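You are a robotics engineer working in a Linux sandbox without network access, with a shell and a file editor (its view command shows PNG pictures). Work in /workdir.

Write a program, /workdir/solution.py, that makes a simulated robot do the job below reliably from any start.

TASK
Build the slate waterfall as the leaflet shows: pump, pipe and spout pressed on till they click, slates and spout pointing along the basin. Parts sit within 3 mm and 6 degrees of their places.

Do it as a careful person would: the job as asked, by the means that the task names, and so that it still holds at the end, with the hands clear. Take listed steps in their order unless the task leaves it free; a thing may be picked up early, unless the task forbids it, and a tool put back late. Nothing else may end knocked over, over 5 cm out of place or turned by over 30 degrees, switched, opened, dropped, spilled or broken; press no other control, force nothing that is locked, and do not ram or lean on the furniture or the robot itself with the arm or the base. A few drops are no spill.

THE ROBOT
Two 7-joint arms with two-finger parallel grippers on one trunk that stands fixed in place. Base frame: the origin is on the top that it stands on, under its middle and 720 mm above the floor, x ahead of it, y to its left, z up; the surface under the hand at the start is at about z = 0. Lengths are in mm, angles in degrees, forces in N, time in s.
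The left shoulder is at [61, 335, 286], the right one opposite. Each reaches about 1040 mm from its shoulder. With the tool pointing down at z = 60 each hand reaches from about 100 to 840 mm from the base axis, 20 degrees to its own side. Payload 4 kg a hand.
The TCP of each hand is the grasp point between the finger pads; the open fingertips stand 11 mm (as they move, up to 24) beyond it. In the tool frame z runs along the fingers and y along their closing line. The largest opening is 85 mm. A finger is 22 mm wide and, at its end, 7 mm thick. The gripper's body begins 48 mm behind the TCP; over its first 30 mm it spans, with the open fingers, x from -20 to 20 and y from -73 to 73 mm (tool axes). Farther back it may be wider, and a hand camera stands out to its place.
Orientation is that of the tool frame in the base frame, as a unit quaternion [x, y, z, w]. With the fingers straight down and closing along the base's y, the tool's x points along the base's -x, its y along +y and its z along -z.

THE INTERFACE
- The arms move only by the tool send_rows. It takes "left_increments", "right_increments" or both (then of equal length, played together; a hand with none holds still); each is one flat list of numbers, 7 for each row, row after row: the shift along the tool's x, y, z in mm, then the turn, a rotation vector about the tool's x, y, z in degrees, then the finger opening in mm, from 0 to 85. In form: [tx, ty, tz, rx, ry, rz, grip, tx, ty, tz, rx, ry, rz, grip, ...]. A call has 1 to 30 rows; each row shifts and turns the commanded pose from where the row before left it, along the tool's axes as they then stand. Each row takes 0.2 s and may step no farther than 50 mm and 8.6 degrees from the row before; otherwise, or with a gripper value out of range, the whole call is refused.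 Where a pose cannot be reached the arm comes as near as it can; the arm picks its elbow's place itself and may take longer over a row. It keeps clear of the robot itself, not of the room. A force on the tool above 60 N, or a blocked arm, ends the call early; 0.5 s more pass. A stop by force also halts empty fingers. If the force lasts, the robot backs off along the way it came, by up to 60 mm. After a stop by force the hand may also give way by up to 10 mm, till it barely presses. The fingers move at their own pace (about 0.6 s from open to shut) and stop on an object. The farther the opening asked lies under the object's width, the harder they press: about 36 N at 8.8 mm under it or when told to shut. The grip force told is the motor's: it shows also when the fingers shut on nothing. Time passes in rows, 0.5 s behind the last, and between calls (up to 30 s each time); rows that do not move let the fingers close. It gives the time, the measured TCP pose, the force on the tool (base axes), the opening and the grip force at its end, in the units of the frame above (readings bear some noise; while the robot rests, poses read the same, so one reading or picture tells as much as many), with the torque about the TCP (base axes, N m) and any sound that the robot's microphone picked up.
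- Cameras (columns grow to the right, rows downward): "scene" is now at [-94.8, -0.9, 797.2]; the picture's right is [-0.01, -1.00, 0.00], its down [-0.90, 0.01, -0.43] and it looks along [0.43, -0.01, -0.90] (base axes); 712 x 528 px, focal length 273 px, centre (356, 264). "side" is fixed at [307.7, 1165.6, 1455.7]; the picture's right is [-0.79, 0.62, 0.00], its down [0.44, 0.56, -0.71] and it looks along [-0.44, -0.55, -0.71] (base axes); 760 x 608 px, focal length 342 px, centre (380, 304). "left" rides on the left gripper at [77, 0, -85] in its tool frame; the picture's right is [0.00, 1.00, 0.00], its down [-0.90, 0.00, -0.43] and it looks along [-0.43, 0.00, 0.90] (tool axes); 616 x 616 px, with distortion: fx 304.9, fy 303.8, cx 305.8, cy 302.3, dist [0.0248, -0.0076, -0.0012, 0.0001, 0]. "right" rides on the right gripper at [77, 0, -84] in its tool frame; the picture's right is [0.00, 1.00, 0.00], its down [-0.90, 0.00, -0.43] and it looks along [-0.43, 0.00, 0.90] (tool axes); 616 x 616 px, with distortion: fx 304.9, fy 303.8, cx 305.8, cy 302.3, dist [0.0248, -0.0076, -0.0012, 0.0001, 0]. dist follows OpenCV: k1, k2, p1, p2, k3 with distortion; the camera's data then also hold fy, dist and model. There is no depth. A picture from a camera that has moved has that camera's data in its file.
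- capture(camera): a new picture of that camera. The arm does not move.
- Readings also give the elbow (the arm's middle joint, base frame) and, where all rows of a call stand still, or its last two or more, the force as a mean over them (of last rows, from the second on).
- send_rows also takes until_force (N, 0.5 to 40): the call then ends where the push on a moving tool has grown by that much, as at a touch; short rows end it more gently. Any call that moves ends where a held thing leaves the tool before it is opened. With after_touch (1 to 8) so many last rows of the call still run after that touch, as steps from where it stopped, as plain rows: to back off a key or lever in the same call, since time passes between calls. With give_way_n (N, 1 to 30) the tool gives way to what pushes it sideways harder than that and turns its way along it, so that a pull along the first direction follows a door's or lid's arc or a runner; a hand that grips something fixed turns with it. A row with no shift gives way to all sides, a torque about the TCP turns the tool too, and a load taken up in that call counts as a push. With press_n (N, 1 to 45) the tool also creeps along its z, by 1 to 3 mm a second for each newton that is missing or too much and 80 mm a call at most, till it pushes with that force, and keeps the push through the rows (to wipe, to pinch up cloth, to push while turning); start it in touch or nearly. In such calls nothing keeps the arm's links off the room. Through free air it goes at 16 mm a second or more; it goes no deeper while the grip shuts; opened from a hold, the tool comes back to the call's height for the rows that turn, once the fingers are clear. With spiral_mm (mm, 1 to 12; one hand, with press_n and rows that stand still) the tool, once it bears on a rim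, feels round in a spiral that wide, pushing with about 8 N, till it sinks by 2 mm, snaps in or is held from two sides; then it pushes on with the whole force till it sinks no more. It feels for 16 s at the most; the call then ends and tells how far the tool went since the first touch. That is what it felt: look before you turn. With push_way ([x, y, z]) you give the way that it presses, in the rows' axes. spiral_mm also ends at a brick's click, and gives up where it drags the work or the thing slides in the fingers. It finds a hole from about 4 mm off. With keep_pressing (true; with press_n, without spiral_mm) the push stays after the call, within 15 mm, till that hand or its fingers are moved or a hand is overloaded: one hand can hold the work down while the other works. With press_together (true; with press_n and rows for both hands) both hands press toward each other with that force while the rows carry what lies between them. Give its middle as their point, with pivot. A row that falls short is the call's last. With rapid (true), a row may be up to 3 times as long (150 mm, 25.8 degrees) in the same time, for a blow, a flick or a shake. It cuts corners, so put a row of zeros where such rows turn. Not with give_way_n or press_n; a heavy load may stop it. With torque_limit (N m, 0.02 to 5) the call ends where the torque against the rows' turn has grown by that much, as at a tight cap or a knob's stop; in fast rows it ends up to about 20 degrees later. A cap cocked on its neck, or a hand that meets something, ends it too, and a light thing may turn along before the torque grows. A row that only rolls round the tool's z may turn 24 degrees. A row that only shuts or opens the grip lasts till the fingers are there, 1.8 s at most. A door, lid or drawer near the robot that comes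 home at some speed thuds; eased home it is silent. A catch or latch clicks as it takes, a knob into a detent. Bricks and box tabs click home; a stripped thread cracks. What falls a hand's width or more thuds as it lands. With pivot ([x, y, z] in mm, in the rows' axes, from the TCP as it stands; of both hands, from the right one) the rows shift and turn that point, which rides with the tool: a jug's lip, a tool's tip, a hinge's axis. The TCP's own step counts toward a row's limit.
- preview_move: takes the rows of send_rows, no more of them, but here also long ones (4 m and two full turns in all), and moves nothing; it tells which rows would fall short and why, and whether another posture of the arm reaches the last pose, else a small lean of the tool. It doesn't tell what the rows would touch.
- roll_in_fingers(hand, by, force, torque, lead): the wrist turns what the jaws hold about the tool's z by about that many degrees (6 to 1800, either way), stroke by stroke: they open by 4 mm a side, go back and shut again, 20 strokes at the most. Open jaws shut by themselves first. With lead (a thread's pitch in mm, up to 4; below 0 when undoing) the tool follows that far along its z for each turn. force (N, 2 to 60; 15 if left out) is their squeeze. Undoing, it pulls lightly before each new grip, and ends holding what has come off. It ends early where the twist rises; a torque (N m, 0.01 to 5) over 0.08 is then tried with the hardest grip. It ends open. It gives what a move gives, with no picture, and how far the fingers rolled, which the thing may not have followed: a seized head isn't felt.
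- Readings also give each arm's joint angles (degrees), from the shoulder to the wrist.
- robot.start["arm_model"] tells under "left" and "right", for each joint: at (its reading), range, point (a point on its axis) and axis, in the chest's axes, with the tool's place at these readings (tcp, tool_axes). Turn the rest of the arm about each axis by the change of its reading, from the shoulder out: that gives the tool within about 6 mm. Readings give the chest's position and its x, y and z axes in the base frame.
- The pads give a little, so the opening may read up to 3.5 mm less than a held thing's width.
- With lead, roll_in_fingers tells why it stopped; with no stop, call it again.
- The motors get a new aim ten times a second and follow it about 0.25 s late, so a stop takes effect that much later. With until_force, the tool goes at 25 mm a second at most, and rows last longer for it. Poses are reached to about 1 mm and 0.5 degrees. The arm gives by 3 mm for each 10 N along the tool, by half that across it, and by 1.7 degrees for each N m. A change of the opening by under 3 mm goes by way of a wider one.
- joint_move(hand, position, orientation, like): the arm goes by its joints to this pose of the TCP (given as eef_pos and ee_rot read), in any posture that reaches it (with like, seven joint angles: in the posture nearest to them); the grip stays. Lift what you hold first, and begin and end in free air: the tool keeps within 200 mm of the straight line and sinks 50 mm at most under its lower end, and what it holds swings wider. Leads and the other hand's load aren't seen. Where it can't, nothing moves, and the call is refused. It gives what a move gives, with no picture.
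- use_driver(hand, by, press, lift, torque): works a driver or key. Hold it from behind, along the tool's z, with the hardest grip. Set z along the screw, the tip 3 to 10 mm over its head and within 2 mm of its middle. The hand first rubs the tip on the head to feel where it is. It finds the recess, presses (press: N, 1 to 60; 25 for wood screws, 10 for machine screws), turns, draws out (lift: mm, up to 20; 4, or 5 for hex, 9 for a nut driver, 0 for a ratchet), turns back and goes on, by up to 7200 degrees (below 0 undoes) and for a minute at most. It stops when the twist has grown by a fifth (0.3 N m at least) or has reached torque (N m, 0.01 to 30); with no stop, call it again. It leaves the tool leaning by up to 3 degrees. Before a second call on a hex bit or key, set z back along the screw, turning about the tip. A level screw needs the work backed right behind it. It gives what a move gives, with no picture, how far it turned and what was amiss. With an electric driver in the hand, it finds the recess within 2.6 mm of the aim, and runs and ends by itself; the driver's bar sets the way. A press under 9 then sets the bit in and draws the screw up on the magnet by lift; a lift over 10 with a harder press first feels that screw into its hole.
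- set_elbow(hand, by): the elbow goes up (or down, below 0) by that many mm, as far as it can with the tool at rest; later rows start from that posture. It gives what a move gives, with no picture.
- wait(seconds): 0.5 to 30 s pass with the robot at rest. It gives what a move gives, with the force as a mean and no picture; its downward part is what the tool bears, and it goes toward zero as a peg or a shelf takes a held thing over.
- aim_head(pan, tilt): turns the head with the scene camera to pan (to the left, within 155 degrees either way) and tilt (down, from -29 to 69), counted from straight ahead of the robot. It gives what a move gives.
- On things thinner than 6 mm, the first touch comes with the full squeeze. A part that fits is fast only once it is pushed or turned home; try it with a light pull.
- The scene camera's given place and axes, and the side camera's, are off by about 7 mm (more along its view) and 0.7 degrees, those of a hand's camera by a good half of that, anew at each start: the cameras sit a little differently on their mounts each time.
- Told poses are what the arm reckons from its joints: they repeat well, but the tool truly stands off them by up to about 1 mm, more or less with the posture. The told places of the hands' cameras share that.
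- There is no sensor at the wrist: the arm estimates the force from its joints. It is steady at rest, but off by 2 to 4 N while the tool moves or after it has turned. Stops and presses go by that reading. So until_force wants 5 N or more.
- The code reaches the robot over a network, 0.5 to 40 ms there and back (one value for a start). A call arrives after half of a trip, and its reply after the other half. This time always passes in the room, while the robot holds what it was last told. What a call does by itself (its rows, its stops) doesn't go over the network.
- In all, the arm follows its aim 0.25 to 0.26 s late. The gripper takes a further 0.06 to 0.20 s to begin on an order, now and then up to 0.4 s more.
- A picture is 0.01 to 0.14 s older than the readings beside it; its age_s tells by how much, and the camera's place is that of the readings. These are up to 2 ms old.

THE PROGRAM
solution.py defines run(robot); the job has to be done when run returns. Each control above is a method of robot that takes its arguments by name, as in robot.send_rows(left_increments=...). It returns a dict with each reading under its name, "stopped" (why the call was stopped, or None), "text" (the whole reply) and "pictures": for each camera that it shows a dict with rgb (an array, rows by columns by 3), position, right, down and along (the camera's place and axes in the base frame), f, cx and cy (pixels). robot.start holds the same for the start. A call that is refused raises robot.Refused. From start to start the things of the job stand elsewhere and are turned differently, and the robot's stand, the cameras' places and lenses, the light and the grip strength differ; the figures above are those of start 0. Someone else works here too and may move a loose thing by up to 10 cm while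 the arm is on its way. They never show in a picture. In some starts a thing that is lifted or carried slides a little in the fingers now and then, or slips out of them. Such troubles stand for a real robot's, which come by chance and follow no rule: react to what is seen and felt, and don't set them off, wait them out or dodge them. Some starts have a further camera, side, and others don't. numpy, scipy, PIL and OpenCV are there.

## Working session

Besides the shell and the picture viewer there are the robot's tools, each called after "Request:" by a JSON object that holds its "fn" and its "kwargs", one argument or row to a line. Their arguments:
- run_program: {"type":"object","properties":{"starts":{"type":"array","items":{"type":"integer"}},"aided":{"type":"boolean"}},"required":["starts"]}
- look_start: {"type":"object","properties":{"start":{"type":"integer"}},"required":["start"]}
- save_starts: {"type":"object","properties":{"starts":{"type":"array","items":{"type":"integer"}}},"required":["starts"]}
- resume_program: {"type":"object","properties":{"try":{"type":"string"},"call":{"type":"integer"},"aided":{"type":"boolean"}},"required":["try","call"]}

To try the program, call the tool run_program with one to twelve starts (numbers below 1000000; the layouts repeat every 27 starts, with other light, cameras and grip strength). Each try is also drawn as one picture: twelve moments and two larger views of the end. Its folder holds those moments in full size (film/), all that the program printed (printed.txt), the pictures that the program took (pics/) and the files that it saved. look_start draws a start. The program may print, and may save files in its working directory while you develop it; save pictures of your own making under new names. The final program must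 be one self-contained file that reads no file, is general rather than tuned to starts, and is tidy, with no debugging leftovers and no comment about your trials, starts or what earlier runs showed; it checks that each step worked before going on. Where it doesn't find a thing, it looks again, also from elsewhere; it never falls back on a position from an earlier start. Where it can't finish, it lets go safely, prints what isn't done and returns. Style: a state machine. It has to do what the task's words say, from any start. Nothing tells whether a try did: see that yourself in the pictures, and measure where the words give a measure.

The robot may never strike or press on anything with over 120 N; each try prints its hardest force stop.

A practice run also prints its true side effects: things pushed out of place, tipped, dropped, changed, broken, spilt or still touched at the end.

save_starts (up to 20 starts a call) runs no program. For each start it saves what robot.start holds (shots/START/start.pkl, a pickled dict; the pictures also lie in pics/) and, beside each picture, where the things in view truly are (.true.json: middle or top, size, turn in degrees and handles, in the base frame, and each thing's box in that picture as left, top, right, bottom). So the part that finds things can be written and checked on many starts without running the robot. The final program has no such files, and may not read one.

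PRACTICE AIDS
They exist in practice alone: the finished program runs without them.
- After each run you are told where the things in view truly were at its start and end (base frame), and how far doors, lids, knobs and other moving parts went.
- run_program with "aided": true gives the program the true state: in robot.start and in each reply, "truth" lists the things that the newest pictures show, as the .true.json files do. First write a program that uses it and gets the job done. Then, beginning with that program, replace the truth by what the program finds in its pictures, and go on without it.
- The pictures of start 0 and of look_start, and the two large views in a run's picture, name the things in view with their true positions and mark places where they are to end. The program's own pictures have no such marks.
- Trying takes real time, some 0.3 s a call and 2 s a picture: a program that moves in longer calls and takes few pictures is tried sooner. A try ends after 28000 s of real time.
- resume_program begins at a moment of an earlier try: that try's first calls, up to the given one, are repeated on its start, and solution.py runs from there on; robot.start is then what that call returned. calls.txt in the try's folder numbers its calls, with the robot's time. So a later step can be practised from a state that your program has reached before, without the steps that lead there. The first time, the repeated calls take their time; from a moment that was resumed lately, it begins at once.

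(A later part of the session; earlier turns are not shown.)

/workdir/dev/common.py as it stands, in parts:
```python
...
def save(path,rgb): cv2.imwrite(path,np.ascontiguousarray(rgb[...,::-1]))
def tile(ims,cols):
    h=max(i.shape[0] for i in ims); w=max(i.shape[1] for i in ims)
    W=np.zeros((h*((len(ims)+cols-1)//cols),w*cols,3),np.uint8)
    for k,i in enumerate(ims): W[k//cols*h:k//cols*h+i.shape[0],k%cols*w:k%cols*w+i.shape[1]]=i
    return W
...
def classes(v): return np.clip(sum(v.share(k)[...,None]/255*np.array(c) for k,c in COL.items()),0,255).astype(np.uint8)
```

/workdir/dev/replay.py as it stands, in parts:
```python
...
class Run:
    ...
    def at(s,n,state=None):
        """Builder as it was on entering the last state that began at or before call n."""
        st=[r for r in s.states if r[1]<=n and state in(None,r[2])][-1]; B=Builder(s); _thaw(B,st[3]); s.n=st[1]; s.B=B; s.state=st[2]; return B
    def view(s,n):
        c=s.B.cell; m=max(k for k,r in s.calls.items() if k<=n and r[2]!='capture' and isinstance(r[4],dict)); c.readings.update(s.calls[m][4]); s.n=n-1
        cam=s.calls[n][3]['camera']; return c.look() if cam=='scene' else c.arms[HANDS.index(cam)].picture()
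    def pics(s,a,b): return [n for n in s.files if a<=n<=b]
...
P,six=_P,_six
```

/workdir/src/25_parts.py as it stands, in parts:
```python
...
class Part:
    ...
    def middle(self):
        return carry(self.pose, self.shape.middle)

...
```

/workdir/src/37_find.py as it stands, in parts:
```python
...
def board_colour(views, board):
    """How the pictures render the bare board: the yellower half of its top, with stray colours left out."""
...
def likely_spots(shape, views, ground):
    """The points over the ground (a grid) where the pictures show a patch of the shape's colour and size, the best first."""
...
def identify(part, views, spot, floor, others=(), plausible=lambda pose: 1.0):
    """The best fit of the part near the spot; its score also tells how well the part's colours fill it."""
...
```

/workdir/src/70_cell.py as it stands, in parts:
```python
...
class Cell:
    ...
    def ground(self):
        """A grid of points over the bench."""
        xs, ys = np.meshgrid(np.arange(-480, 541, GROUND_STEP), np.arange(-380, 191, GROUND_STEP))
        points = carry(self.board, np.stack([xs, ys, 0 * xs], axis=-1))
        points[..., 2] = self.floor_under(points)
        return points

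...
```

```bash
cd /workdir; cat src/70_cell.py; cat dev/replay.py dev/tail.py dev/common.py
```

```text
# ---------------------------------------------------------------- the robot at the bench

LINE_OF_SIGHT = unit((-0.08, 0, 1))     # through the middle of what the fingers leave of the picture, in the tool frame
VIEWING_TURNS = np.array([side @ turn(Y_AXIS, lean) @ roll @ TOOL_DOWN for lean in (0, 22, 40, 55)
                          for side in spins(8 if lean else 1) for roll in spins(8)])
SURVEY_POINTS = [(x, -40, 0) for x in (-130, -380, 130, 390)]
SEARCH_POINTS = [(x, y, 0) for y in (-220, 60) for x in (-420, -210, 0, 210, 420)]
MAYBE, LIKELY, SURE = 0.25, 0.42, 0.56  # scores of fits


class Cell:
    """Both arms, the cameras, and what is known of the things around them."""

    def __init__(self, robot):
        self.robot, self.readings = robot, dict(robot.start)
        self.arms = [Arm(name, robot, self.readings) for name in HANDS]
        self.head = Mount()
        self.basin, self.kit = make_basin(), make_kit()
        self.board = None
        self.doubt = 0.0                # how far off the board's pose may be
        self.surveyed = False           # whether all that stands on the bench is known

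    # -- what is where

    def other(self, arm):
        return self.arms[1 - self.arms.index(arm)]

    def arms_for(self, point):
        """The arms whose cameras are calibrated: empty hands first, then the one nearer to the point."""
        return sorted((arm for arm in self.arms if arm.mount.calibrated),
                      key=lambda arm: (arm.load is not None, length(arm.chain.shoulder - point)))

    def things(self, *without):
        """The basin and the parts whose places are known, but for those in a hand."""
        without += tuple(arm.load for arm in self.arms)
        return [part for part in (self.basin, *self.kit) if part.pose is not None and part not in without]

    def obstacles(self, *without):
        return [box for part in self.things(*without) for box in part.obstacles()]

    def occluders(self, *without):
        return [(part.shape, part.pose) for part in self.things(*without)] + [(RACK_SHAPE, self.board)]

    def space(self, arm, *without):
        boxes = [TRUNK] + self.other(arm).body() + (UNKNOWN_ROOM if self.board is None else furniture(self.board, self.doubt))
        if self.board is not None and not self.surveyed:
            boxes.append((self.board, (-465, -230, 0), (465, 160, 145), self.doubt))
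        return Space(arm, boxes + self.obstacles(*without))

    def room_at(self, point, *without):
        """How far the point is from the known things."""
        return Boxes([TRUNK] + self.obstacles(*without)).clearance(point[None], 0)

    def floor_under(self, points):
        """The height of whatever a loose part at each of the points would be lying on."""
        boxes = [(self.board, *box) for box in SUPPORTS] + self.obstacles(*(part for part in self.kit if not part.fitted))
        return np.maximum(top_of(boxes, points), self.board[2, 3] + BOARD[0][2])

    def on_floor(self, part, pose):
        """The pose, raised or lowered till the part's lowest corner is on the floor."""
        return shift(z=self.floor_under(carry(pose, part.shape.middle)) - carry(pose, part.shape.corners)[:, 2].min()) @ pose

    def ground(self):
        """A grid of points over the bench."""
        xs, ys = np.meshgrid(np.arange(-480, 541, GROUND_STEP), np.arange(-380, 191, GROUND_STEP))
        points = carry(self.board, np.stack([xs, ys, 0 * xs], axis=-1))
        points[..., 2] = self.floor_under(points)
        return points

    def seats(self, part):
        return [self.basin.pose @ part.seat @ twin for twin in part.twins]

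    def move_basin(self, pose):
        """Notes a new pose of the basin, and of all that is fitted to it."""
        for part in (self.basin, *self.kit):
            if part.fitted:
                part.pose = pose @ part.seat

    # -- moving

    def follow_route(self, arm, joints, margin=14.0):
        """Takes the arm to a posture by a clear route; tells whether there was one."""
        arm.refusals = []
        while len(arm.refusals) < 12 and (route := self.space(arm).route(joints, arm.balls(), margin)):
            try:
                for posture in route:
                    if arm.swing_to(posture)["stopped"]:
                        raise Setback(f"the {arm.name} arm was stopped on its way")
                return True
            except self.robot.Refused:
                arm.refusals.append((arm.joints + posture) / 2)
        return False

    def park(self, arm):
        if not (arm.resting or self.follow_route(arm, arm.rest) or self.follow_route(arm, arm.rest, margin=3.0)):
            raise Setback(f"the {arm.name} arm has no clear way back")

    def travel(self, arm, joints):
        self.park(self.other(arm))
        return self.follow_route(arm, joints)

    def make_room(self, arm):
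        """Lets the arm wait swung outward, as far as there is room for that."""
        postures = np.array([arm.waiting_posture(angle, 290, 310) for angle in (115, 85, 55)] + [arm.rest])
        arm.rest = postures[np.argmax(np.minimum(self.space(arm).room(postures, arm.balls()), 15))]

    # -- looking

    def look(self, arm=None, touched=False):
        """A picture from a hand, or else from the head, with the robot and its loads left out."""
        view = View(self.robot.capture(camera="scene")["pictures"]["scene"], self.head) if arm is None else arm.picture()
        if arm is not None and arm.load is not None:
            arm.hold = fit_held(arm.load, arm.hold, view.told @ inverse(arm.camera), view, self.occluders(), touched)
            arm.load.pose = arm.pose @ arm.hold.pose
            view.cover([carry(arm.load.pose, corners) for corners, _ in arm.load.shape.solids])
        view.cover([piece for one in self.arms for piece in one.solids()])
        return view

    def look_at(self, arm, point, distance, earlier=(), slant=0.0, rolled=False):
        """A picture of the point from about that far and that slant, and from another side than the earlier ones."""
        farther = np.repeat([1.0, 1.35, 1.9], len(VIEWING_TURNS))
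        tools = np.tile(VIEWING_TURNS, (3, 1, 1))
        sights = tools[:, :3, :3] @ LINE_OF_SIGHT
        eyes = point - distance * farther[:, None] * sights
        tools[:, :3, 3] = eyes - tools[:, :3, :3] @ arm.camera[:3, 3]
        costs = ((np.degrees(np.arccos(-sights[:, 2])) - slant) / 22) ** 2 + 4 * (farther - 1)
        for view in earlier:
            costs += 4 * np.clip(1 - length(sights - unit(point - view.eye)) / 0.5, 0, 1)
            costs += 4 * rolled * np.clip(tools[:, :3, 1] @ view.pose[:3, 0], 0, 1)
        for part in self.things():
            into = inverse(part.pose)
            if length(part.middle - point) > 15:
                costs += 4 * part.shape.hides(carry(into, eyes), carry(into, point), 8)
        space, balls = self.space(arm), arm.balls()
        free = space.hand_room(tools, balls) > 22
        joints, strain = space.reach(tools[free, None], balls)
        costs = costs[free] + strain + np.abs(joints - arm.joints).max(axis=1) / 70
        for index in np.argsort(costs)[:5]:
            if np.isfinite(costs[index]) and self.travel(arm, joints[index]):
                return self.look(arm)
        return None

    def views_of(self, point, distance, count, slant=0.0, arms=None):
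        """Pictures of the point, by the first of the arms that can take them."""
        views = []
        for arm in arms or self.arms_for(point):
            while len(views) < count and (view := self.look_at(arm, point, distance, views, slant)):
                views.append(view)
        return views

    def peek(self, arm, point):
        """Pictures of the point past the load, from side steps of the hand as far apart as will do."""
        here, start, view = arm.aim, arm.joints, self.look(arm)
        steps = np.vstack([ring(radius, 0, sides=12) for radius in (15, 30, 45, 60, 80)])
        space, balls = self.space(arm), arm.balls()
        good = view.shows(view.project(point + ring(9, 0, sides=8) - steps[:, None]), 40).all(axis=1)
        for share in (0.33, 0.66, 1):
            joints, reached = arm.chain.solve([shift(*step * share) @ here for step in steps], [start] * len(steps))
            good &= reached & (space.room(joints, balls) > 5)
        for shape, pose in self.occluders():
            good &= ~shape.hides(carry(inverse(pose), view.eye + steps), carry(inverse(pose), point + 2 * Z_AXIS))
        steps = np.vstack([steps[good], np.zeros(3)])
        baselines = length(np.cross(steps[:, None] - steps, unit(point - view.eye)))
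        efforts = np.r_[length(steps[:-1]), 150]
        views = [view]
        for index in set(np.unravel_index(np.argmax(3 * np.minimum(baselines, 60) - efforts - efforts[:, None]), baselines.shape)):
            if steps[index].any():
                arm.slide(shift(*steps[index]) @ here, 15)
                views.append(self.look(arm))
        return views

    # -- finding

    def plausibility(self, part):
        """Rates poses of a loose part: it neither floats nor sinks into something, and mostly it stands upright."""
        solid = Boxes([(self.board, np.add(low, (0, 0, -100)), high) for low, high in SUPPORTS])
        anything = Boxes(furniture(self.board) + self.obstacles(part))

        def rate(pose):
            points = carry(pose, part.shape.points[part.shape.sharp])
            amiss = max(-solid.clearance(points, 0), anything.clearance(points, 0), 3) - 3
            upright = np.interp(tilt(pose), (0, 0.3, 90), (1, 0.95, 0.9))
            return np.exp(-(amiss / 10) ** 2) * upright * (self.room_at(carry(pose, part.shape.middle), part) > 2)
        return rate

    def sighting(self, part, views, near=(), away_from=()):
        """The likeliest place of the part in the pictures."""
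        others, plausible, best = self.occluders(part), self.plausibility(part), Fit(0.0, None)
        spots = [spot for spot in likely_spots(part.shape, views, self.ground())[:20]
                 if self.room_at(spot, part) > 0 and all(length(spot - point) > 50 for point in away_from)] if views else []
        for spot in [*near, *spots[:6]] if views else ():
            best = max(best, identify(part, views, spot, self.floor_under(spot), others, plausible))
            if best.score > SURE:
                break
        return best

    def note(self, part, pose, views):
        """Notes where the pictures show the part. If it is all but level and all but on the floor, it stands on it."""
        shape = part.shape
        if part.reversible and tilt(pose) > 90:
            pose = pose @ about(shape.middle, turn(X_AXIS, 180))
        level = levelled(pose, shape.middle)
        standing = self.on_floor(part, level)
        if tilt(pose) < 3 and gap(level, standing)[0] < 6:
            pose = fit_edges(shape, standing, views, (4, 3, 2), self.occluders(part), spread=STANDING).pose
        part.pose = pose

    def inspect(self, part, point):
        """Looks for the part from close by the point; tells whether it was found."""
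        for _ in range(3):
            views = self.views_of(point, 135 + 1.3 * part.shape.radius, 2, slant=22)
            fit = self.sighting(part, views, near=[point])
            if fit.score < MAYBE:
                break
            before, point = point, carry(fit.pose, part.shape.middle)
            if fit.score > LIKELY and length(point - before) < 45:
                self.note(part, fit.pose, views)
                return True
        return False

    def search(self, part, around):
        """Looks all over the bench, beginning around a point; tells whether the part was found."""
        def by_distance(points):
            return sorted(carry(self.board, points), key=lambda point: length(point - around))

        mistaken = []
        for point in [around] + by_distance(SURVEY_POINTS) + by_distance(SEARCH_POINTS):
            fit = self.sighting(part, self.views_of(point, 330, 1), away_from=mistaken)
            if fit.score > (MAYBE + LIKELY) / 2:
                mistaken.append(carry(fit.pose, part.shape.middle))
                if self.inspect(part, mistaken[-1]):
                    return True
        return False

    def track_basin(self, views, guess=None):
        """Brings the basin's pose up to date; tells whether the pictures show it about where it was, or at the guess."""
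        def fit_from(pose, reaches):
            return fit_edges(self.basin.shape, pose, views, reaches, self.occluders(self.basin), spread=(30, 30, 1, 0.01, 0.01, 30))

        guess = self.basin.pose if guess is None else guess
        fit = fit_from(guess, (9, 6, 4, 2, 2))
        if fit.score < SURE:
            fit = max(fit, *(fit_from(guess @ shift(*step), (20, 12, 6, 4, 2, 2)) for step in ring(9, 0, sides=6)))
        if fit.score > LIKELY:
            self.move_basin(fit.pose)
        return fit.score > LIKELY


from common import *
S=load_src(); exec(compile(open('/workdir/dev/tail.py').read(),'tail','exec'),S.__dict__); from sol import *
from sol import _thaw,_P,_six
np.set_printoptions(suppress=True,precision=2,linewidth=170)
class Run:
    class Refused(Exception): pass
    def __init__(s,name):
        s.dir=sorted(glob.glob(f'/workdir/runs/*{name}*'))[-1]; f=open(s.dir+'/log.pkl','rb'); s.R=[]
        while True:
            try: s.R.append(pickle.load(f))
            except Exception: break
        s.calls={r[1]:r for r in s.R if r[0]=='call'}; s.states=[r for r in s.R if r[0]=='state']
        fs=sorted((f for f in glob.glob(s.dir+'/pics/*.png') if not os.path.basename(f).startswith('000')),key=lambda f:int(os.path.basename(f).split('_')[0]))
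        s.files=dict(zip([n for n,r in s.calls.items() if r[2]=='capture'],fs))
        s.start=s.R[0][1]
        for c,p in s.start['pictures'].items(): p['rgb']=cv2.imread(f'{s.dir}/pics/000_{c}.png')[...,::-1].copy()
        s.n=0
    def reply(s,n):
        r=dict(s.calls[n][4])
        if n in s.files: r['pictures']={c:dict(p,rgb=cv2.imread(s.files[n])[...,::-1].copy()) for c,p in r['pictures'].items()}
        return r
    def at(s,n,state=None):
        """Builder as it was on entering the last state that began at or before call n."""
        st=[r for r in s.states if r[1]<=n and state in(None,r[2])][-1]; B=Builder(s); _thaw(B,st[3]); s.n=st[1]; s.B=B; s.state=st[2]; return B
    def view(s,n):
        c=s.B.cell; m=max(k for k,r in s.calls.items() if k<=n and r[2]!='capture' and isinstance(r[4],dict)); c.readings.update(s.calls[m][4]); s.n=n-1
        cam=s.calls[n][3]['camera']; return c.look() if cam=='scene' else c.arms[HANDS.index(cam)].picture()
    def pics(s,a,b): return [n for n in s.files if a<=n<=b]
    def __getattr__(s,name):
        def call(**k):
            s.n+=1; assert s.calls[s.n][2]==name,(s.n,name,s.calls[s.n][2]); return s.reply(s.n)
        return call
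P,six=_P,_six

# ---- debugging harness (development builds only)
import time as _time, pickle as _pickle, traceback as _tb, builtins as _bi
def _freeze(B):
    c=B.cell; parts=[c.basin]+c.kit
    def enc(v):
        if isinstance(v,Part): return ('@part',parts.index(v))
        if isinstance(v,Arm): return ('@arm',c.arms.index(v))
        if isinstance(v,(Fit,Mount,Transfer,Grip)): return ('@obj',type(v).__name__,{k:enc(x) for k,x in vars(v).items()})
        if isinstance(v,State): return ('@state',v.name)
        if isinstance(v,list): return [enc(x) for x in v]
        return v
    def d(o,skip): return {k:enc(v) for k,v in vars(o).items() if k not in skip and not callable(v)}
    return _pickle.dumps(dict(B=d(B,('cell','planner')),cell=d(c,('robot','readings','arms','basin','kit')),arms=[d(a,('robot','readings','chain')) for a in c.arms],
        parts=[d(p,('shape','boxes','seat','entry','grips','twins','sides','clicks','reversible','guide','name','possible_grips')) for p in parts],
        readings={k:v for k,v in c.readings.items() if k not in('pictures','truth')}))
def _thaw(B,blob):
    s=_pickle.loads(blob); c=B.cell; parts=[c.basin]+c.kit
    def dec(v):
        if isinstance(v,tuple) and v and isinstance(v[0],str) and v[0][0]=='@':
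            if v[0]=='@part': return parts[v[1]]
            if v[0]=='@arm': return c.arms[v[1]]
            if v[0]=='@state': return State[v[1]]
            o=object.__new__(globals()[v[1]]); vars(o).update({k:dec(x) for k,x in v[2].items()}); return o
        if isinstance(v,list): return [dec(x) for x in v]
        return v
    for o,d in [(B,s['B']),(c,s['cell']),*zip(c.arms,s['arms']),*zip(parts,s['parts'])]: vars(o).update({k:dec(v) for k,v in d.items()})
    c.readings.update(s['readings'])
def _P(T): return 'None' if T is None else f"{np.round(T[:3,3],1).tolist()} yaw {heading(T[:3,0]):.1f} tilt {tilt(T):.1f}"
def _six(T): return str(np.round(np.r_[T[:3,3],turn_vector(T)],1).tolist())
class _Proxy:
    def __init__(s,robot):
        s._r=robot; s.start=robot.start; s.Refused=robot.Refused; s.n=0; s.pics=0; s.log=open('log.pkl','wb'); s.trace=open('trace.txt','w'); s.t=0
        s.put(('start',s.strip(robot.start)))
    def strip(s,r): return dict(r,pictures={c:{k:v for k,v in p.items() if k!='rgb'} for c,p in (r.get('pictures') or {}).items()})
    def put(s,x): _pickle.dump(x,s.log); s.log.flush()
    def say(s,*a): _bi.print(*a,file=s.trace,flush=True)
    def __getattr__(s,name):
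        def call(**k):
            s.n+=1
            try: r=getattr(s._r,name)(**k)
            except s.Refused as e:
                s.put(('call',s.n,name,k,str(e))); s.say(f'    #{s.n} {name} REFUSED {e}'); raise
            s.put(('call',s.n,name,k,s.strip(r))); s.t=r.get('time',s.t)
            h=k.get('hand') or ('left' if 'left_increments' in k else 'right')
            if name=='capture': s.pics+=1; s.say(f"    #{s.n} pic {s.pics} {k['camera']}")
            elif name!='aim_head':
                heard=[l for l in r['text'].splitlines() if l.startswith('heard')]
                s.say(f"    #{s.n} {name[:5]} {h[0]} {({x:y for x,y in k.items() if x in('until_force','press_n','spiral_mm','give_way_n')}) or ''} -> {r[h+'_eef_pos']} F{r[h+'_force']} w{r[h+'_width']} {r['stopped'] or ''} {heard or ''}")
            return r
        return call
def _instrument(say):
    def after(owner,name,text):
        old=getattr(owner,name) if owner else globals()[name]
        def new(*a,**k):
            r=old(*a,**k); say('      '+text(r,*a,**k)); return r
        setattr(owner,name,new) if owner else globals().__setitem__(name,new)
    after(None,'fit_held',lambda r,shape,hold,*a,**k:f'held {r.score:.2f} moved {_six(r.pose@inverse(hold.pose))}')
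    after(Cell,'sighting',lambda r,c,part,*a,**k:f'sighting {part.name} {r.score:.2f} {_P(r.pose)}')
    after(Cell,'track_basin',lambda r,c,*a,**k:f'basin {r} {_P(c.basin.pose)}')
    after(Builder,'seen_in_place',lambda r,b,part,*a,**k:f'in place {part.name} {r} {_six(inverse(b.cell.basin.pose@part.seat)@part.nearest_twin(part.pose,b.cell.basin.pose@part.seat))}')
    after(Builder,'height_left',lambda r,*a,**k:f'left {r:.1f}')
    after(Builder,'aim',lambda r,b:f'goal-seat {_six(inverse(b.cell.basin.pose@b.part.seat)@b.part.nearest_twin(b.goal,b.cell.basin.pose@b.part.seat))}')
    after(Builder,'plan',lambda r,b:f'plan {b.part.name} {b.transfer.arm.name} aside {len(b.aside)} cost {b.transfer.cost:.1f} w {b.transfer.width} open {b.transfer.opening} tool {_P(b.transfer.tool)}' if b.transfer else 'no plan')
def run(robot):
    p=_Proxy(robot); t0=_time.time()
    globals()['print']=lambda *a,**k:(_bi.print(f'#{p.n}',*a,**k),p.say('!!',*a))
    _instrument(p.say)
    first=None
    if _RESUME:
        start,first,blob=_pickle.loads(_RESUME)
        for pic in start['pictures'].values(): pic['rgb']=np.zeros((616,616,3),np.uint8)
        p.start=start
    B=Builder(p)
    if _RESUME: _thaw(B,blob); B.cell.readings.update({k:v for k,v in robot.start.items() if k!='arm_model'})
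    class Stop(Exception): pass
    for st in State:
        if st is not State.DONE:
            def wrapped(old=getattr(B,st.name.lower()),st=st):
                p.put(('state',p.n,st.name,_freeze(B))); p.say(f'{st.name} {B.part.name} #{p.n} t={p.t:.0f} cpu={_time.process_time():.0f} real={_time.time()-t0:.0f}')
                if _STOP(B,st,p): raise Stop()
                return old()
            setattr(B,st.name.lower(),wrapped)
    try: B.run(State[first]) if first else B.run()
    except Stop: print('stopped by harness')
    except Exception: print(_tb.format_exc()[-700:])
    print(f't={p.t:.0f} pics={p.pics} cpu={_time.process_time():.0f} real={_time.time()-t0:.0f}')
_RESUME=None
_STOP=lambda B,st,p: sum(q.setbacks for q in [B.cell.basin]+B.cell.kit)>=22
import sys,glob,json,pickle,types,os,time
import numpy as np, cv2
def load_src(upto='99'):
    m=types.ModuleType('sol'); sys.modules['sol']=m
    for f in sorted(glob.glob('/workdir/src/*.py')):
        if os.path.basename(f)[:2]<=upto: exec(compile(open(f).read(),f,'exec'),m.__dict__)
    return m
def picture(path):
    p=json.load(open(path[:-4]+'.json')); p['rgb']=cv2.imread(path)[...,::-1].copy(); return p
def save(path,rgb): cv2.imwrite(path,np.ascontiguousarray(rgb[...,::-1]))
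def tile(ims,cols):
    h=max(i.shape[0] for i in ims); w=max(i.shape[1] for i in ims)
    W=np.zeros((h*((len(ims)+cols-1)//cols),w*cols,3),np.uint8)
    for k,i in enumerate(ims): W[k//cols*h:k//cols*h+i.shape[0],k%cols*w:k%cols*w+i.shape[1]]=i
    return W
def ortho(S,v,T,x0,x1,y0,y1,s=4,gamma=1.0,step=10):
    xs,ys=np.meshgrid(np.arange(x0,x1,1/s),np.arange(y1,y0,-1/s))
    px=v.project(S.carry(T,np.stack([xs,ys,0*xs],-1))).astype(np.float32)
    im=cv2.remap(v.rgb,px[...,0],px[...,1],cv2.INTER_CUBIC)
    im=(255*(im/255)**gamma).astype(np.uint8)
    for x in range(int(np.ceil(x0/step))*step,int(x1),step):
        for y in range(int(np.ceil(y0/step))*step,int(y1),step):
            cv2.circle(im,(int((x-x0)*s),int((y1-y)*s)),1,(255,0,0) if x and y else (0,255,255),-1)
        cv2.putText(im,str(x),(int((x-x0)*s)-8,10),0,0.33,(255,0,255),1)
    for y in range(int(np.ceil(y0/step))*step,int(y1),step): cv2.putText(im,str(y),(0,int((y1-y)*s)+3),0,0.33,(255,0,255),1)
    return im
def overlay(S,v,items,zoom=3,size=130,others=(),centre=None,gamma=0.7):
    sh,pose=items[0]
    c=v.project(S.carry(pose,sh.middle)) if centre is None else np.array(centre,float)
    A=np.array([[zoom,0,size*zoom/2-zoom*c[0]],[0,zoom,size*zoom/2-zoom*c[1]]])
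    rgb=(255*(v.rgb/255)**gamma).astype(np.uint8); rgb[v.blocked>0,2]=160
    im=cv2.warpAffine(rgb,A,(int(size*zoom),)*2,flags=cv2.INTER_CUBIC)
    for sh,pose in items:
        m=S.match_edges(sh,pose,v,2,[o for o in others if o[0] is not sh])
        if m is None: continue
        for p,t in zip(v.pixels(m.local),m.trust(2.5)/np.maximum(m.weight,1e-9)):
            cv2.circle(im,tuple(((A[:,:2]@p+A[:,2])*8).astype(int)),7,(0,255,0) if t>0.5 else (255,0,0),-1,cv2.LINE_AA,3)
    return im
CAM={'left':(77,0,-85),'right':(77,0,-84)}
def handview(S,f,mount,width=85):
    v=S.View(picture(f),mount)
    C=S.shift(77,0,-84.5); C[:3,:3]=np.array([[0,1,0],[-0.9026,0,-0.4305],[-0.4305,0,0.9026]]).T
    v.tool=v.told@S.inverse(C)
    for c in S.hand_solids(width): v.cover(S.carry(v.tool,c))
    return v
COL=dict(board=(120,110,60),bench=(90,70,50),rack=(150,100,60),table=(110,40,20),basin=(255,255,255),grate=(0,160,160),slate=(150,150,255),pump=(255,0,255),filter=(0,0,255),brass=(255,255,0),pot=(255,130,130),pipe=(255,80,0),leaf=(0,255,0))
def classes(v): return np.clip(sum(v.share(k)[...,None]/255*np.array(c) for k,c in COL.items()),0,255).astype(np.uint8)
```

```bash
cd /workdir; ls runs/015_start55 runs/015_start55/pics | head -80; cat runs/015_start55/printed.txt | head -30; head -60 runs/015_start55/calls.txt | cut -c1-150
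```

```text
runs/015_start55:
calls.txt
film
film.png
log.pkl
pics
printed.txt
solution.py
trace.txt

runs/015_start55/pics:
000_left.json
000_left.png
000_right.json
000_right.png
000_scene.json
000_scene.png
000_side.json
000_side.png
009_scene.json
009_scene.png
013_left.json
013_left.png
016_left.json
016_left.png
018_left.json
018_left.png
021_left.json
021_left.png
024_left.json
024_left.png
028_left.json
028_left.png
031_left.json
031_left.png
034_left.json
034_left.png
037_left.json
037_left.png
045_scene.json
045_scene.png
049_left.json
049_left.png
052_left.json
052_left.png
054_left.json
054_left.png
057_left.json
057_left.png
059_left.json
059_left.png
063_left.json
063_left.png
066_left.json
066_left.png
068_left.json
068_left.png
071_left.json
071_left.png
078_scene.json
078_scene.png
082_left.json
082_left.png
084_left.json
084_left.png
087_left.json
087_left.png
089_left.json
089_left.png
092_left.json
092_left.png
095_left.json
095_left.png
098_left.json
098_left.png
100_left.json
100_left.png
103_left.json
103_left.png
110_scene.json
#27 SURVEY: the left hand's pictures of the basin disagree
#53 SURVEY: the left hand's pictures of the basin disagree
#79 SURVEY: the left hand's pictures of the basin disagree
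#111 SURVEY: the left hand's pictures of the basin disagree
#142 SURVEY: the left hand's pictures of the basin disagree
#167 SURVEY: the left hand's pictures of the basin disagree
#199 SURVEY: the left hand's pictures of the basin disagree
#224 SURVEY: the left hand's pictures of the basin disagree
#256 SURVEY: the left hand's pictures of the basin disagree
#281 SURVEY: the left hand's pictures of the basin disagree
#284 Not done: pump, filter block, pipe, grate, long slate, medium slate, short slate, spout, first fern, second fern.
#284 t=761 pics=100 cpu=96 real=1228
1 1.8 s send_rows
2 2.7 s send_rows
3 7.4 s joint_move
4 11.7 s joint_move
5 16.5 s joint_move
6 20.8 s joint_move
7 20.8 s capture
8 30.1 s joint_move
9 32.4 s joint_move
10 32.4 s capture
11 36.0 s joint_move
12 36.0 s capture
13 41.0 s joint_move
14 41.0 s capture
15 50.1 s joint_move
16 50.1 s capture
17 55.5 s joint_move
18 55.5 s capture
19 61.5 s joint_move
20 63.5 s joint_move
21 63.6 s capture
22 69.0 s joint_move
23 69.1 s capture
24 76.4 s joint_move
25 76.4 s capture
26 86.0 s joint_move
27 86.0 s capture
28 88.2 s send_rows
29 88.9 s send_rows
30 91.1 s joint_move
31 93.5 s joint_move
32 98.6 s joint_move
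33 98.6 s capture
34 107.8 s joint_move
35 110.0 s joint_move
36 110.0 s capture
37 113.7 s joint_move
38 113.7 s capture
39 118.7 s joint_move
40 118.7 s capture
41 127.8 s joint_move
42 127.9 s capture
43 133.3 s joint_move
44 133.3 s capture
45 138.1 s joint_move
46 140.2 s joint_move
47 140.2 s capture
48 145.4 s joint_move
49 145.4 s capture
50 152.8 s joint_move
51 152.8 s capture
52 162.4 s joint_move
53 162.4 s capture
54 164.6 s send_rows
55 165.3 s send_rows
56 168.1 s joint_move
57 169.9 s joint_move
58 174.7 s joint_move
59 174.7 s capture
60 184.8 s joint_move
```

```bash
cd /workdir/dev; cat > c1.py <<'E'
from replay import *
R=Run('015_start55'); B=R.at(8,'SURVEY'); c=B.cell
print(P(c.board),B.basin_spot)
ns=R.pics(8,27); vs=[R.view(n) for n in ns]
arm=c.arms[0]
arm.mount.white=board_colour(vs,c.board); print(np.exp(arm.mount.white))
sp=likely_spots(c.basin.shape,vs[:6],c.ground()); print(sp[:4])
for v in vs:
    f=identify(c.basin,[v],sp[0],sp[0][2]-c.basin.shape.middle[2]); print(f.score,P(f.pose))
print([ (t['name'],t.get('middle')) for t in R.start['truth']][:14])
save('/tmp/a.png',tile([cv2.resize(v.rgb,(400,400)) for v in vs[:4]]+[cv2.resize(classes(v),(400,400)) for v in vs[:4]],4))
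E
python3 c1.py
```

```text
[362.1, 50.1, -40.0] yaw -90.0 tilt 0.0 [362.15  95.11 -12.  ]
[201.11 165.82 111.87]
[[ -17.85  425.11  -22.  ]
 [ 337.15  110.11  -12.  ]
 [ -17.85 -444.89   18.  ]
 [ 552.15 -249.89  -22.  ]]
0.0 [-17.9, 425.1, -22.0] yaw 0.0 tilt 0.0
0.0 [-17.9, 425.1, -22.0] yaw 0.0 tilt 0.0
0.0 [-17.9, 425.1, -22.0] yaw 0.0 tilt 0.0
0.0 [-17.9, 425.1, -22.0] yaw 0.0 tilt 0.0
0.0 [-17.9, 425.1, -22.0] yaw 0.0 tilt 0.0
0.0 [-17.9, 425.1, -22.0] yaw 0.0 tilt 0.0
0.0 [-17.9, 425.1, -22.0] yaw 0.0 tilt 0.0
0.0 [-17.9, 425.1, -22.0] yaw 0.0 tilt 0.0
0.0 [-17.9, 425.1, -22.0] yaw 0.0 tilt 0.0
[('filter block', None), ('basin grate', None), ('long slate', None), ('medium slate', None), ('short slate', None), ('potted button fern', None), ('potted button fern', None), ('water pump', None), ('riser pipe', None), ('brass spout', None), ('waterfall basin', None), ('wooden shirt tray', None), ('folded yellow t-shirt', None), ('folded yellow t-shirt', None)]
```

View /tmp/a.png

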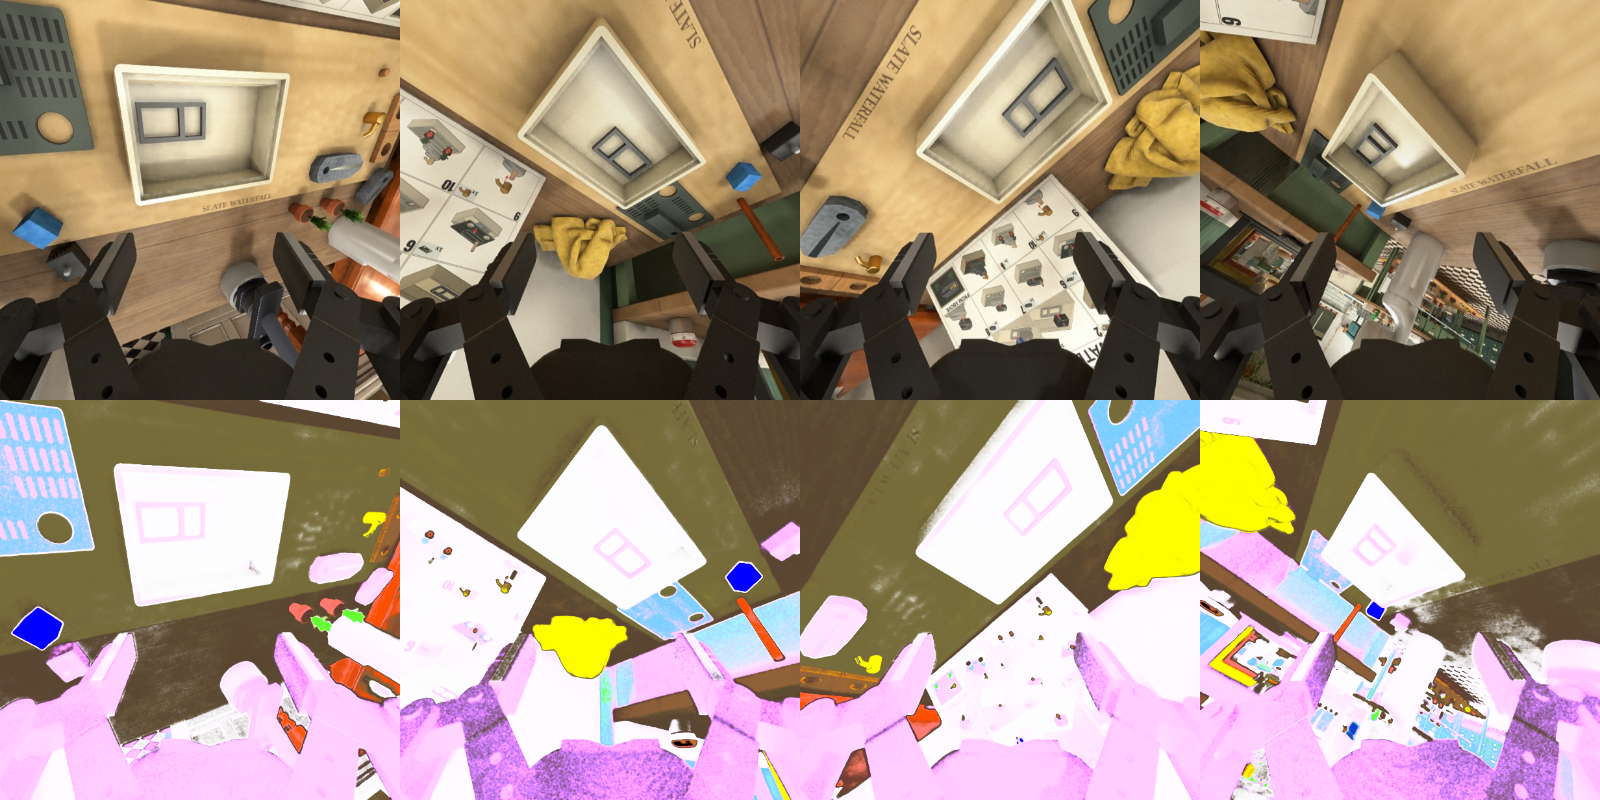

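```bash
cd /workdir; cat src/25_parts.py; cat dev/ed.py
```

```text
# ---------------------------------------------------------------- the kit

@dataclass(eq=False)
class Grip:
    tool: np.ndarray            # the tool's pose in the part's frame
    width: float
    cost: float
    fits: bool                  # whether the part can be fitted with it, not merely moved


@dataclass(eq=False)
class Part:
    name: str
    shape: Shape
    boxes: list                 # lowest and highest corners of the boxes that enclose it
    seat: np.ndarray = None     # its place in the basin's frame
    entry: float = 0.0          # the height over its seat at which it meets what guides it
    grips: list = field(default_factory=list)
    twins: tuple = (np.eye(4),)  # the turns about its upright axis that leave it looking the same
    sides: tuple = ()           # the directions, other than down, of the faces that it can rest on
    clicks: bool = False
    reversible: bool = False    # whether it looks the same upside down
    guide: "Part" = None        # the part that it goes on or in, if not the basin
    pose: np.ndarray = None     # where it was last seen
    fitted: bool = False
    setbacks: int = 0
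    failed_grasps: list = field(default_factory=list)

    @property
    def round(self):
        return len(self.twins) > 4

    @property
    def middle(self):
        return carry(self.pose, self.shape.middle)

    @property
    def threads(self):
        """Whether it slides down the pipe."""
        return self.entry > 30

    @property
    def mouth(self):
        """Where it meets its guide, in the basin's frame."""
        return np.array([PIPE_X, PIPE_Y, PIPE_TOP]) if self.threads else carry(self.seat, (0, 0, self.entry))

    @property
    def hover(self):
        """The height over its seat at which it is clear of its guide and of the basin's rim."""
        return max(self.entry, RIM - self.seat[2, 3]) + 18

    @cached_property
    def possible_grips(self):
        """The grips that leave the part itself clear of the hand, the cheapest first."""
        boxes = Boxes([(np.eye(4), *box) for box in self.boxes])
        return sorted((grip for grip in self.grips if boxes.clearance(*placed_balls([grip.tool], hand_balls(grip.width + 10))) > 0),
                      key=lambda grip: grip.cost)

    @cached_property
    def box_corners(self):
        return np.vstack([block(*np.ravel(box, "F")) for box in self.boxes])

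    def lying_at(self, pose):
        """The same part as if it were elsewhere."""
        double = copy(self)
        double.pose, double.failed_grasps = pose, []
        return double

    def obstacles(self):
        return [(self.pose, low, high) for low, high in self.boxes]

    def balls(self):
        """Balls over the surface of its boxes."""
        balls = []
        for low, high in self.boxes:
            spans = [np.linspace(a + 2, b - 2, int((b - a) / 18) + 2) for a, b in zip(low, high)]
            balls += grid(*spans, 2.5)
        return np.array(balls)

    def nearest_twin(self, pose, wanted):
        """The pose that looks like the given one and is turned most nearly as the wanted one."""
        if self.round:
            return pose @ turn(Z_AXIS, heading(pose[:3, :3].T @ wanted[:3, 0]))
        return min((pose @ twin for twin in self.twins), key=lambda twin: gap(twin, wanted)[1])

    def misplacement(self, pose, wanted):
        """How far its middle is from where the wanted pose puts it, and by what angle it is turned from that."""
        middle = shift(*self.shape.middle)
        return gap(self.nearest_twin(pose, wanted) @ middle, wanted @ middle)


def grid(xs, ys, zs, radius):
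    return [(x, y, z, radius) for x in xs for y in ys for z in zs]


def spins(count):
    return tuple(turn(Z_AXIS, 360 * i / count) for i in range(count))


def grips(point, width, depths, headings=(0,), cost=0.0, fitting_lean=-1, most_lean=170, sideways=(0,)):
    """Grips that lean about their closing line, with the fingertips beyond the point by one of the depths."""
    return [Grip(shift(*point) @ turn(Z_AXIS, angle) @ turn(Y_AXIS, lean) @ TOOL_DOWN @ shift(side, 0, depth - fingertip(width)),
                 width, cost + min((lean / 30) ** 2, 2 + abs(lean) / 50) + 1.5 * rank + abs(side) / 4, abs(lean) <= fitting_lean)
            for angle in headings for lean in range(-most_lean, most_lean + 1, 10) for rank, depth in enumerate(depths)
            for side in sideways]


PIPE_X, PIPE_Y = -55.0, 18.0
FLOOR, LEDGE, RIM, PLINTH, PIPE_TOP = 8.0, 48.0, 56.0, 71.0, 165.0
POT_HOLES = ((-58.0, -40.0), (62.0, -40.0))


def make_basin():
    walls = [((-98, 66.5, 0), (98, 73, RIM)), ((-98, -73, 0), (98, -66.5, RIM)), ((96.5, -68, 0), (103, 68, RIM)),
             ((-103, -68, 0), (-96.5, 68, RIM)), ((-97, -67, 0), (97, 67, FLOOR - 0.2))]
    ledges = [((-103, 61, 0), (103, 73, LEDGE)), ((-103, -73, 0), (103, -61, LEDGE)),
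              ((91, -73, 0), (103, 73, LEDGE)), ((-103, -73, 0), (-91, 73, LEDGE))]
    pockets = [(-84.7, -78.7, -6.5, 42.5), (-31.3, -24.6, -6.5, 42.5), (0.6, 6.6, -6.5, 42.5), (-84.7, -24.6, -6.5, 0.3),
               (-84.7, -24.6, 35.7, 42.5), (-24.6, 6.6, -6.5, -0.6), (-24.6, 6.6, 36.6, 42.5)]
    solids = [(block(*np.ravel(wall, "F")), "basin") for wall in walls]
    solids += [(block(*bar, FLOOR, 16), "slate") for bar in pockets]
    shape = Shape(solids, spacing=3.5, creases_above=50, sharp=lambda x, y, z: (z > RIM - 1) | ((abs(x) < 90) & (abs(y) < 60)))
    return Part("basin", shape, walls + ledges + [((-85, -7, 0), (7, 43, 16))], np.eye(4), fitted=True)


def make_pump():
    shape = Shape([(block(-23, 23, -17, 17, 0, 28, bevel=1.2), "pump"), (lathe((4, 28), (4, 38), (3.3, 40.4)), "pump")])
    holds = (grips((0, 0, 20), 34, (8, 5), fitting_lean=60) + grips((0, 0, 20), 34, (3,), cost=2, sideways=(-16, 0, 16))
             + grips((0, 0, 18), 46, (6, 0), (90,), 0.5, sideways=(-12, 0, 12))
             + grips((0, 0, 35), 8, (5, 2), range(0, 180, 15), 3, most_lean=50, sideways=(-6, 0, 6)))
    return Part("pump", shape, [((-23, -17, 0), (23, 17, 28)), ((-4, -4, 28), (4, 4, 40))], shift(PIPE_X, PIPE_Y, FLOOR),
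                8, holds, spins(2), (X_AXIS, -X_AXIS, Y_AXIS, -Y_AXIS), clicks=True)


def make_filter():
    shape = Shape([(block(-12, 12, -18, 18, -17, 17), "filter")], creases_above=-99)
    holds = (grips((0, 0, 7), 36, (10, 6), fitting_lean=60) + grips((0, 0, 0), 36, (5, -3), sideways=(-9, 0, 9))
             + grips((0, 0, 0), 24, (4, -4), (90,), sideways=(-12, 0, 12)))
    return Part("filter block", shape, [((-12, -18, -17), (12, 18, 17))], shift(-12, PIPE_Y, FLOOR + 17), 8, holds,
                (*spins(2), turn(X_AXIS, 180), turn(Y_AXIS, 180)), (X_AXIS, Y_AXIS), reversible=True)


def make_pipe():
    shape = Shape([(lathe((6.9, 0), (6.9, 129.5)), "pipe")], marks=[ring(4.4, 129.5)])
    return Part("pipe", shape, [((-7, -7, 0), (7, 7, 129))], shift(PIPE_X, PIPE_Y, FLOOR + 28), 12.5,
                grips((0, 0, 100), 14, (17, 2, -3), fitting_lean=80, most_lean=80), spins(24), clicks=True, reversible=True)


def make_grate():
    slots = [(x, -40) for x in range(-29, 35, 9)] + [(x, y) for x in range(45, 91, 9) for y in (0, 24, 48)]
    marks = [oblong(x - 2, x + 2, y - 9, y + 9, 5) for x, y in slots] + [ring(9, 23, PIPE_X, PIPE_Y)]
    holes = [(ring(16.5, z, x, y), face) for x, y in POT_HOLES for z, face in ((5, Z_AXIS), (0, -Z_AXIS))]
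    boxes = [((-96, -66, 0), (96, 66, 5)), ((-72, 1, 5), (38, 35, 23))]
    shape = Shape([(block(*np.ravel(box, "F")), "grate") for box in boxes], holes, marks, spacing=4.5)
    return Part("grate", shape, boxes, shift(z=LEDGE), PIPE_TOP - LEDGE,
                grips((-4, PIPE_Y, 17), 34, (9.5, 6, 2), fitting_lean=60, most_lean=60))


def make_slate(name, outline, width, thickness, wedge_end, level):
    top = np.c_[outline, np.full(len(outline), thickness)]
    bend = (12 + wedge_end) / 2
    wedge = [(12, -1.3), (bend, -4.5), (wedge_end, -5.5), (wedge_end, 5.5), (bend, 4.5), (12, 1.3)]
    marks = [ring(8, thickness), np.c_[wedge, np.full(6, thickness)]]
    waist = (top + 0.7 * unit(top - top.mean(axis=0))) * [1, 1, 0.5]
    shape = Shape([(np.vstack([top, waist, top * [1, 1, 0]]), "slate")], marks=marks, creases_above=1)
    point = (shape.middle[0] - 3, 0, thickness / 2 + 1)
    holds = grips(point, width, (7.5, 4, 0), fitting_lean=60) + grips(point, width, (6, 0), (0, 180), sideways=(-14, 0, 14))
    if np.ptp(top[:, 0]) < 72:
        holds += grips(shape.middle, 69.5, (6, 1), (97, -83), 2, most_lean=60)
    return Part(name, shape, [(shape.corners.min(axis=0), shape.corners.max(axis=0))], shift(PIPE_X, PIPE_Y, level),
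                PIPE_TOP - level, holds, sides=(-X_AXIS,))


def make_spout():
    shape = Shape([(lathe((11, 0), (11, 26), (9, 28)), "brass"), (rod((0, 0, 20.3), (28, 0, 20.3), 4.1), "brass"),
                   (rod((26.4, 0, 21.8), (36.2, 0, 12.8), 4.1), "brass")], spacing=1.5)
    holds = (grips((0, 0, 16), 22, (11, 5), (0, 180), fitting_lean=60)
             + grips((0, 0, 16), 22, (8,), (-25, 25, 155, 205), 1, fitting_lean=60, most_lean=60)
             + grips((0, 0, 16), 22, (7, 0), range(0, 360, 15), 1.5, most_lean=60, sideways=(-6, 0, 6))
             + grips((27, 0, 20), 8, (7, 4), (0, 180), 3, most_lean=60) + grips((14, 0, 15), 50, (1,), (-90, 90), 2))
    return Part("spout", shape, [((-11, -11, 0), (11, 11, 28)), ((11, -4, 10), (39, 4, 25))],
                shift(PIPE_X, PIPE_Y, PIPE_TOP - 12), 12, holds, sides=(Y_AXIS, -Y_AXIS), clicks=True)


def make_fern(name, hole):
    fronds = np.vstack([ring(radius, z, sides=8) for radius, z in ((8, 50), (16, 72), (7, 91))])
    shape = Shape([(lathe((12.3, 0), (16.2, 25.5)), "pot"), (lathe((19.4, 25.5), (19.4, 40)), "pot"), (fronds, "leaf")],
                  marks=[ring(17, 40)], sharp=lambda x, y, z: z < 41)
    boxes = [((-size, -size, low), (size, size, high)) for size, low, high in ((14, 0, 25), (18, 25, 40), (14, 40, 78), (6, 78, 91))]
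    holds = grips((0, 0, 33), 39, (7, 4), fitting_lean=70, most_lean=120)
    return Part(name, shape, boxes, shift(*hole, 27), 26, holds, spins(24), (unit((1, 0, -0.28)),))


def make_kit():
    """The parts in the order of the leaflet."""
    long_outline = [(-21.7, 8.5), (-21.1, -11.7), (-11.7, -26.5), (31.6, -27.3), (80.1, -26.7), (107.8, -10.4), (108.1, 6.4),
                    (89.1, 24.2), (49.6, 27.7), (-10, 27)]
    medium_outline = [(-21.6, 8.5), (-21, -11.5), (-11.3, -22.7), (23.2, -24.2), (55.7, -23.7), (72.4, -10.6), (76.9, 4.3),
                      (61.5, 20.9), (34, 24.4), (-10, 23.7)]
    short_outline = [(-23, 8.9), (-20.6, -11.4), (-11.4, -20.2), (13.4, -20.7), (32.5, -20.4), (40.9, -10.7), (45.4, 4.2),
                     (36, 17.8), (20.2, 21.9), (-10, 20.9)]
    pump, pipe, grate = make_pump(), make_pipe(), make_grate()
    stack = [make_slate("long slate", long_outline, 56, 20, 108, PLINTH),
             make_slate("medium slate", medium_outline, 50, 22, 74, PLINTH + 20),
             make_slate("short slate", short_outline, 44, 22, 42, PLINTH + 42), make_spout()]
    ferns = [make_fern("first fern", POT_HOLES[0]), make_fern("second fern", POT_HOLES[1])]
    for guide, parts in ((pump, [pipe]), (pipe, [grate, *stack]), (grate, ferns)):
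        for part in parts:
            part.guide = guide
    return [pump, make_filter(), pipe, grate, *stack, *ferns]


# The board's frame has its origin in the middle of its top, x toward the pot rack and y toward the wall.
BOARD = ((-425, -140, -10), (425, 140, 0))
RACK = ((351, -90, 0), (399, 50, 22))
SUPPORTS = (BOARD,
            ((-473, -430, -60), (474, 375, -10)),        # bench
            ((-2000, -278, 112), (-474, 380, 151)),      # top of the counter beside the bench
            ((474, -1000, -60), (2000, 380, 30)))        # table beside the bench
SURROUNDINGS = (RACK,
                ((282, 82, 0), (294, 94, 13)),           # peg for the spout
                ((-394, -79, 0), (-386, -71, 30)),       # peg for the pipe
                ((-365, 168, -10), (-135, 375, 62)),     # cloth behind the board
                ((-535, 70, 560), (370, 380, 660)),      # shelf over the bench
                ((450, 190, 540), (2000, 380, 1100)),    # shelf over the table
                ((-2000, 370, -700), (2000, 600, 2000)),  # wall
                ((-2000, -260, -700), (-495, 380, 112)),  # frame of the counter
                ((-2000, -278, 150), (-555, 380, 220)),  # what stands on the counter
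                ((700, -200, 30), (2000, 380, 250)))     # what stands on the table
BOARD_SHAPE = Shape([(block(*np.ravel(BOARD, "F")), "board")], spacing=8, creases_above=-1, sharp=lambda x, y, z: z > -1)
RACK_SHAPE = Shape([(block(*np.ravel(RACK, "F")), "rack")])
LEAFLET_ZONE = (shift(0, 156, -10) @ turn(X_AXIS, -30), (-135, 0, 0), (415, 200, 310))

# In the base frame: the robot's trunk, and all that lies outside its own space while the room is not yet known.
TRUNK = (np.eye(4), (-110, -55, 0), (55, 55, 900))
UNKNOWN_ROOM = [(np.eye(4), low, high) for low, high in (
    ((150, -900, -100), (900, 900, 150)), ((370, -900, 560), (900, 900, 900)),
    ((230, 410, 520), (900, 900, 900)), ((230, -900, 520), (900, -410, 900)))]


def furniture(board, padding=0):
    boxes = [(board, *box) for box in SUPPORTS + SURROUNDINGS] + [(board @ LEAFLET_ZONE[0], *LEAFLET_ZONE[1:])]
    return [(*box, padding) for box in boxes]


import glob
def sub(prefix,old,new,count=1):
    p=glob.glob(f'/workdir/src/{prefix}*.py')[0]; s=open(p).read()
    assert old in s,(prefix,old[:70])
    assert count!=1 or s.count(old)==1,('many',prefix,old[:70])
    open(p,'w').write(s.replace(old,new))
def cut(prefix,start,end,new):
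    """replace from `start` up to (not including) `end` (None: to the end of the file)"""
    p=glob.glob(f'/workdir/src/{prefix}*.py')[0]; s=open(p).read()
    assert s.count(start)==1,(prefix,start,s.count(start)); i=s.index(start); j=len(s) if end is None else s.index(end,i+1)
    open(p,'w').write(s[:i]+new+s[j:])
```

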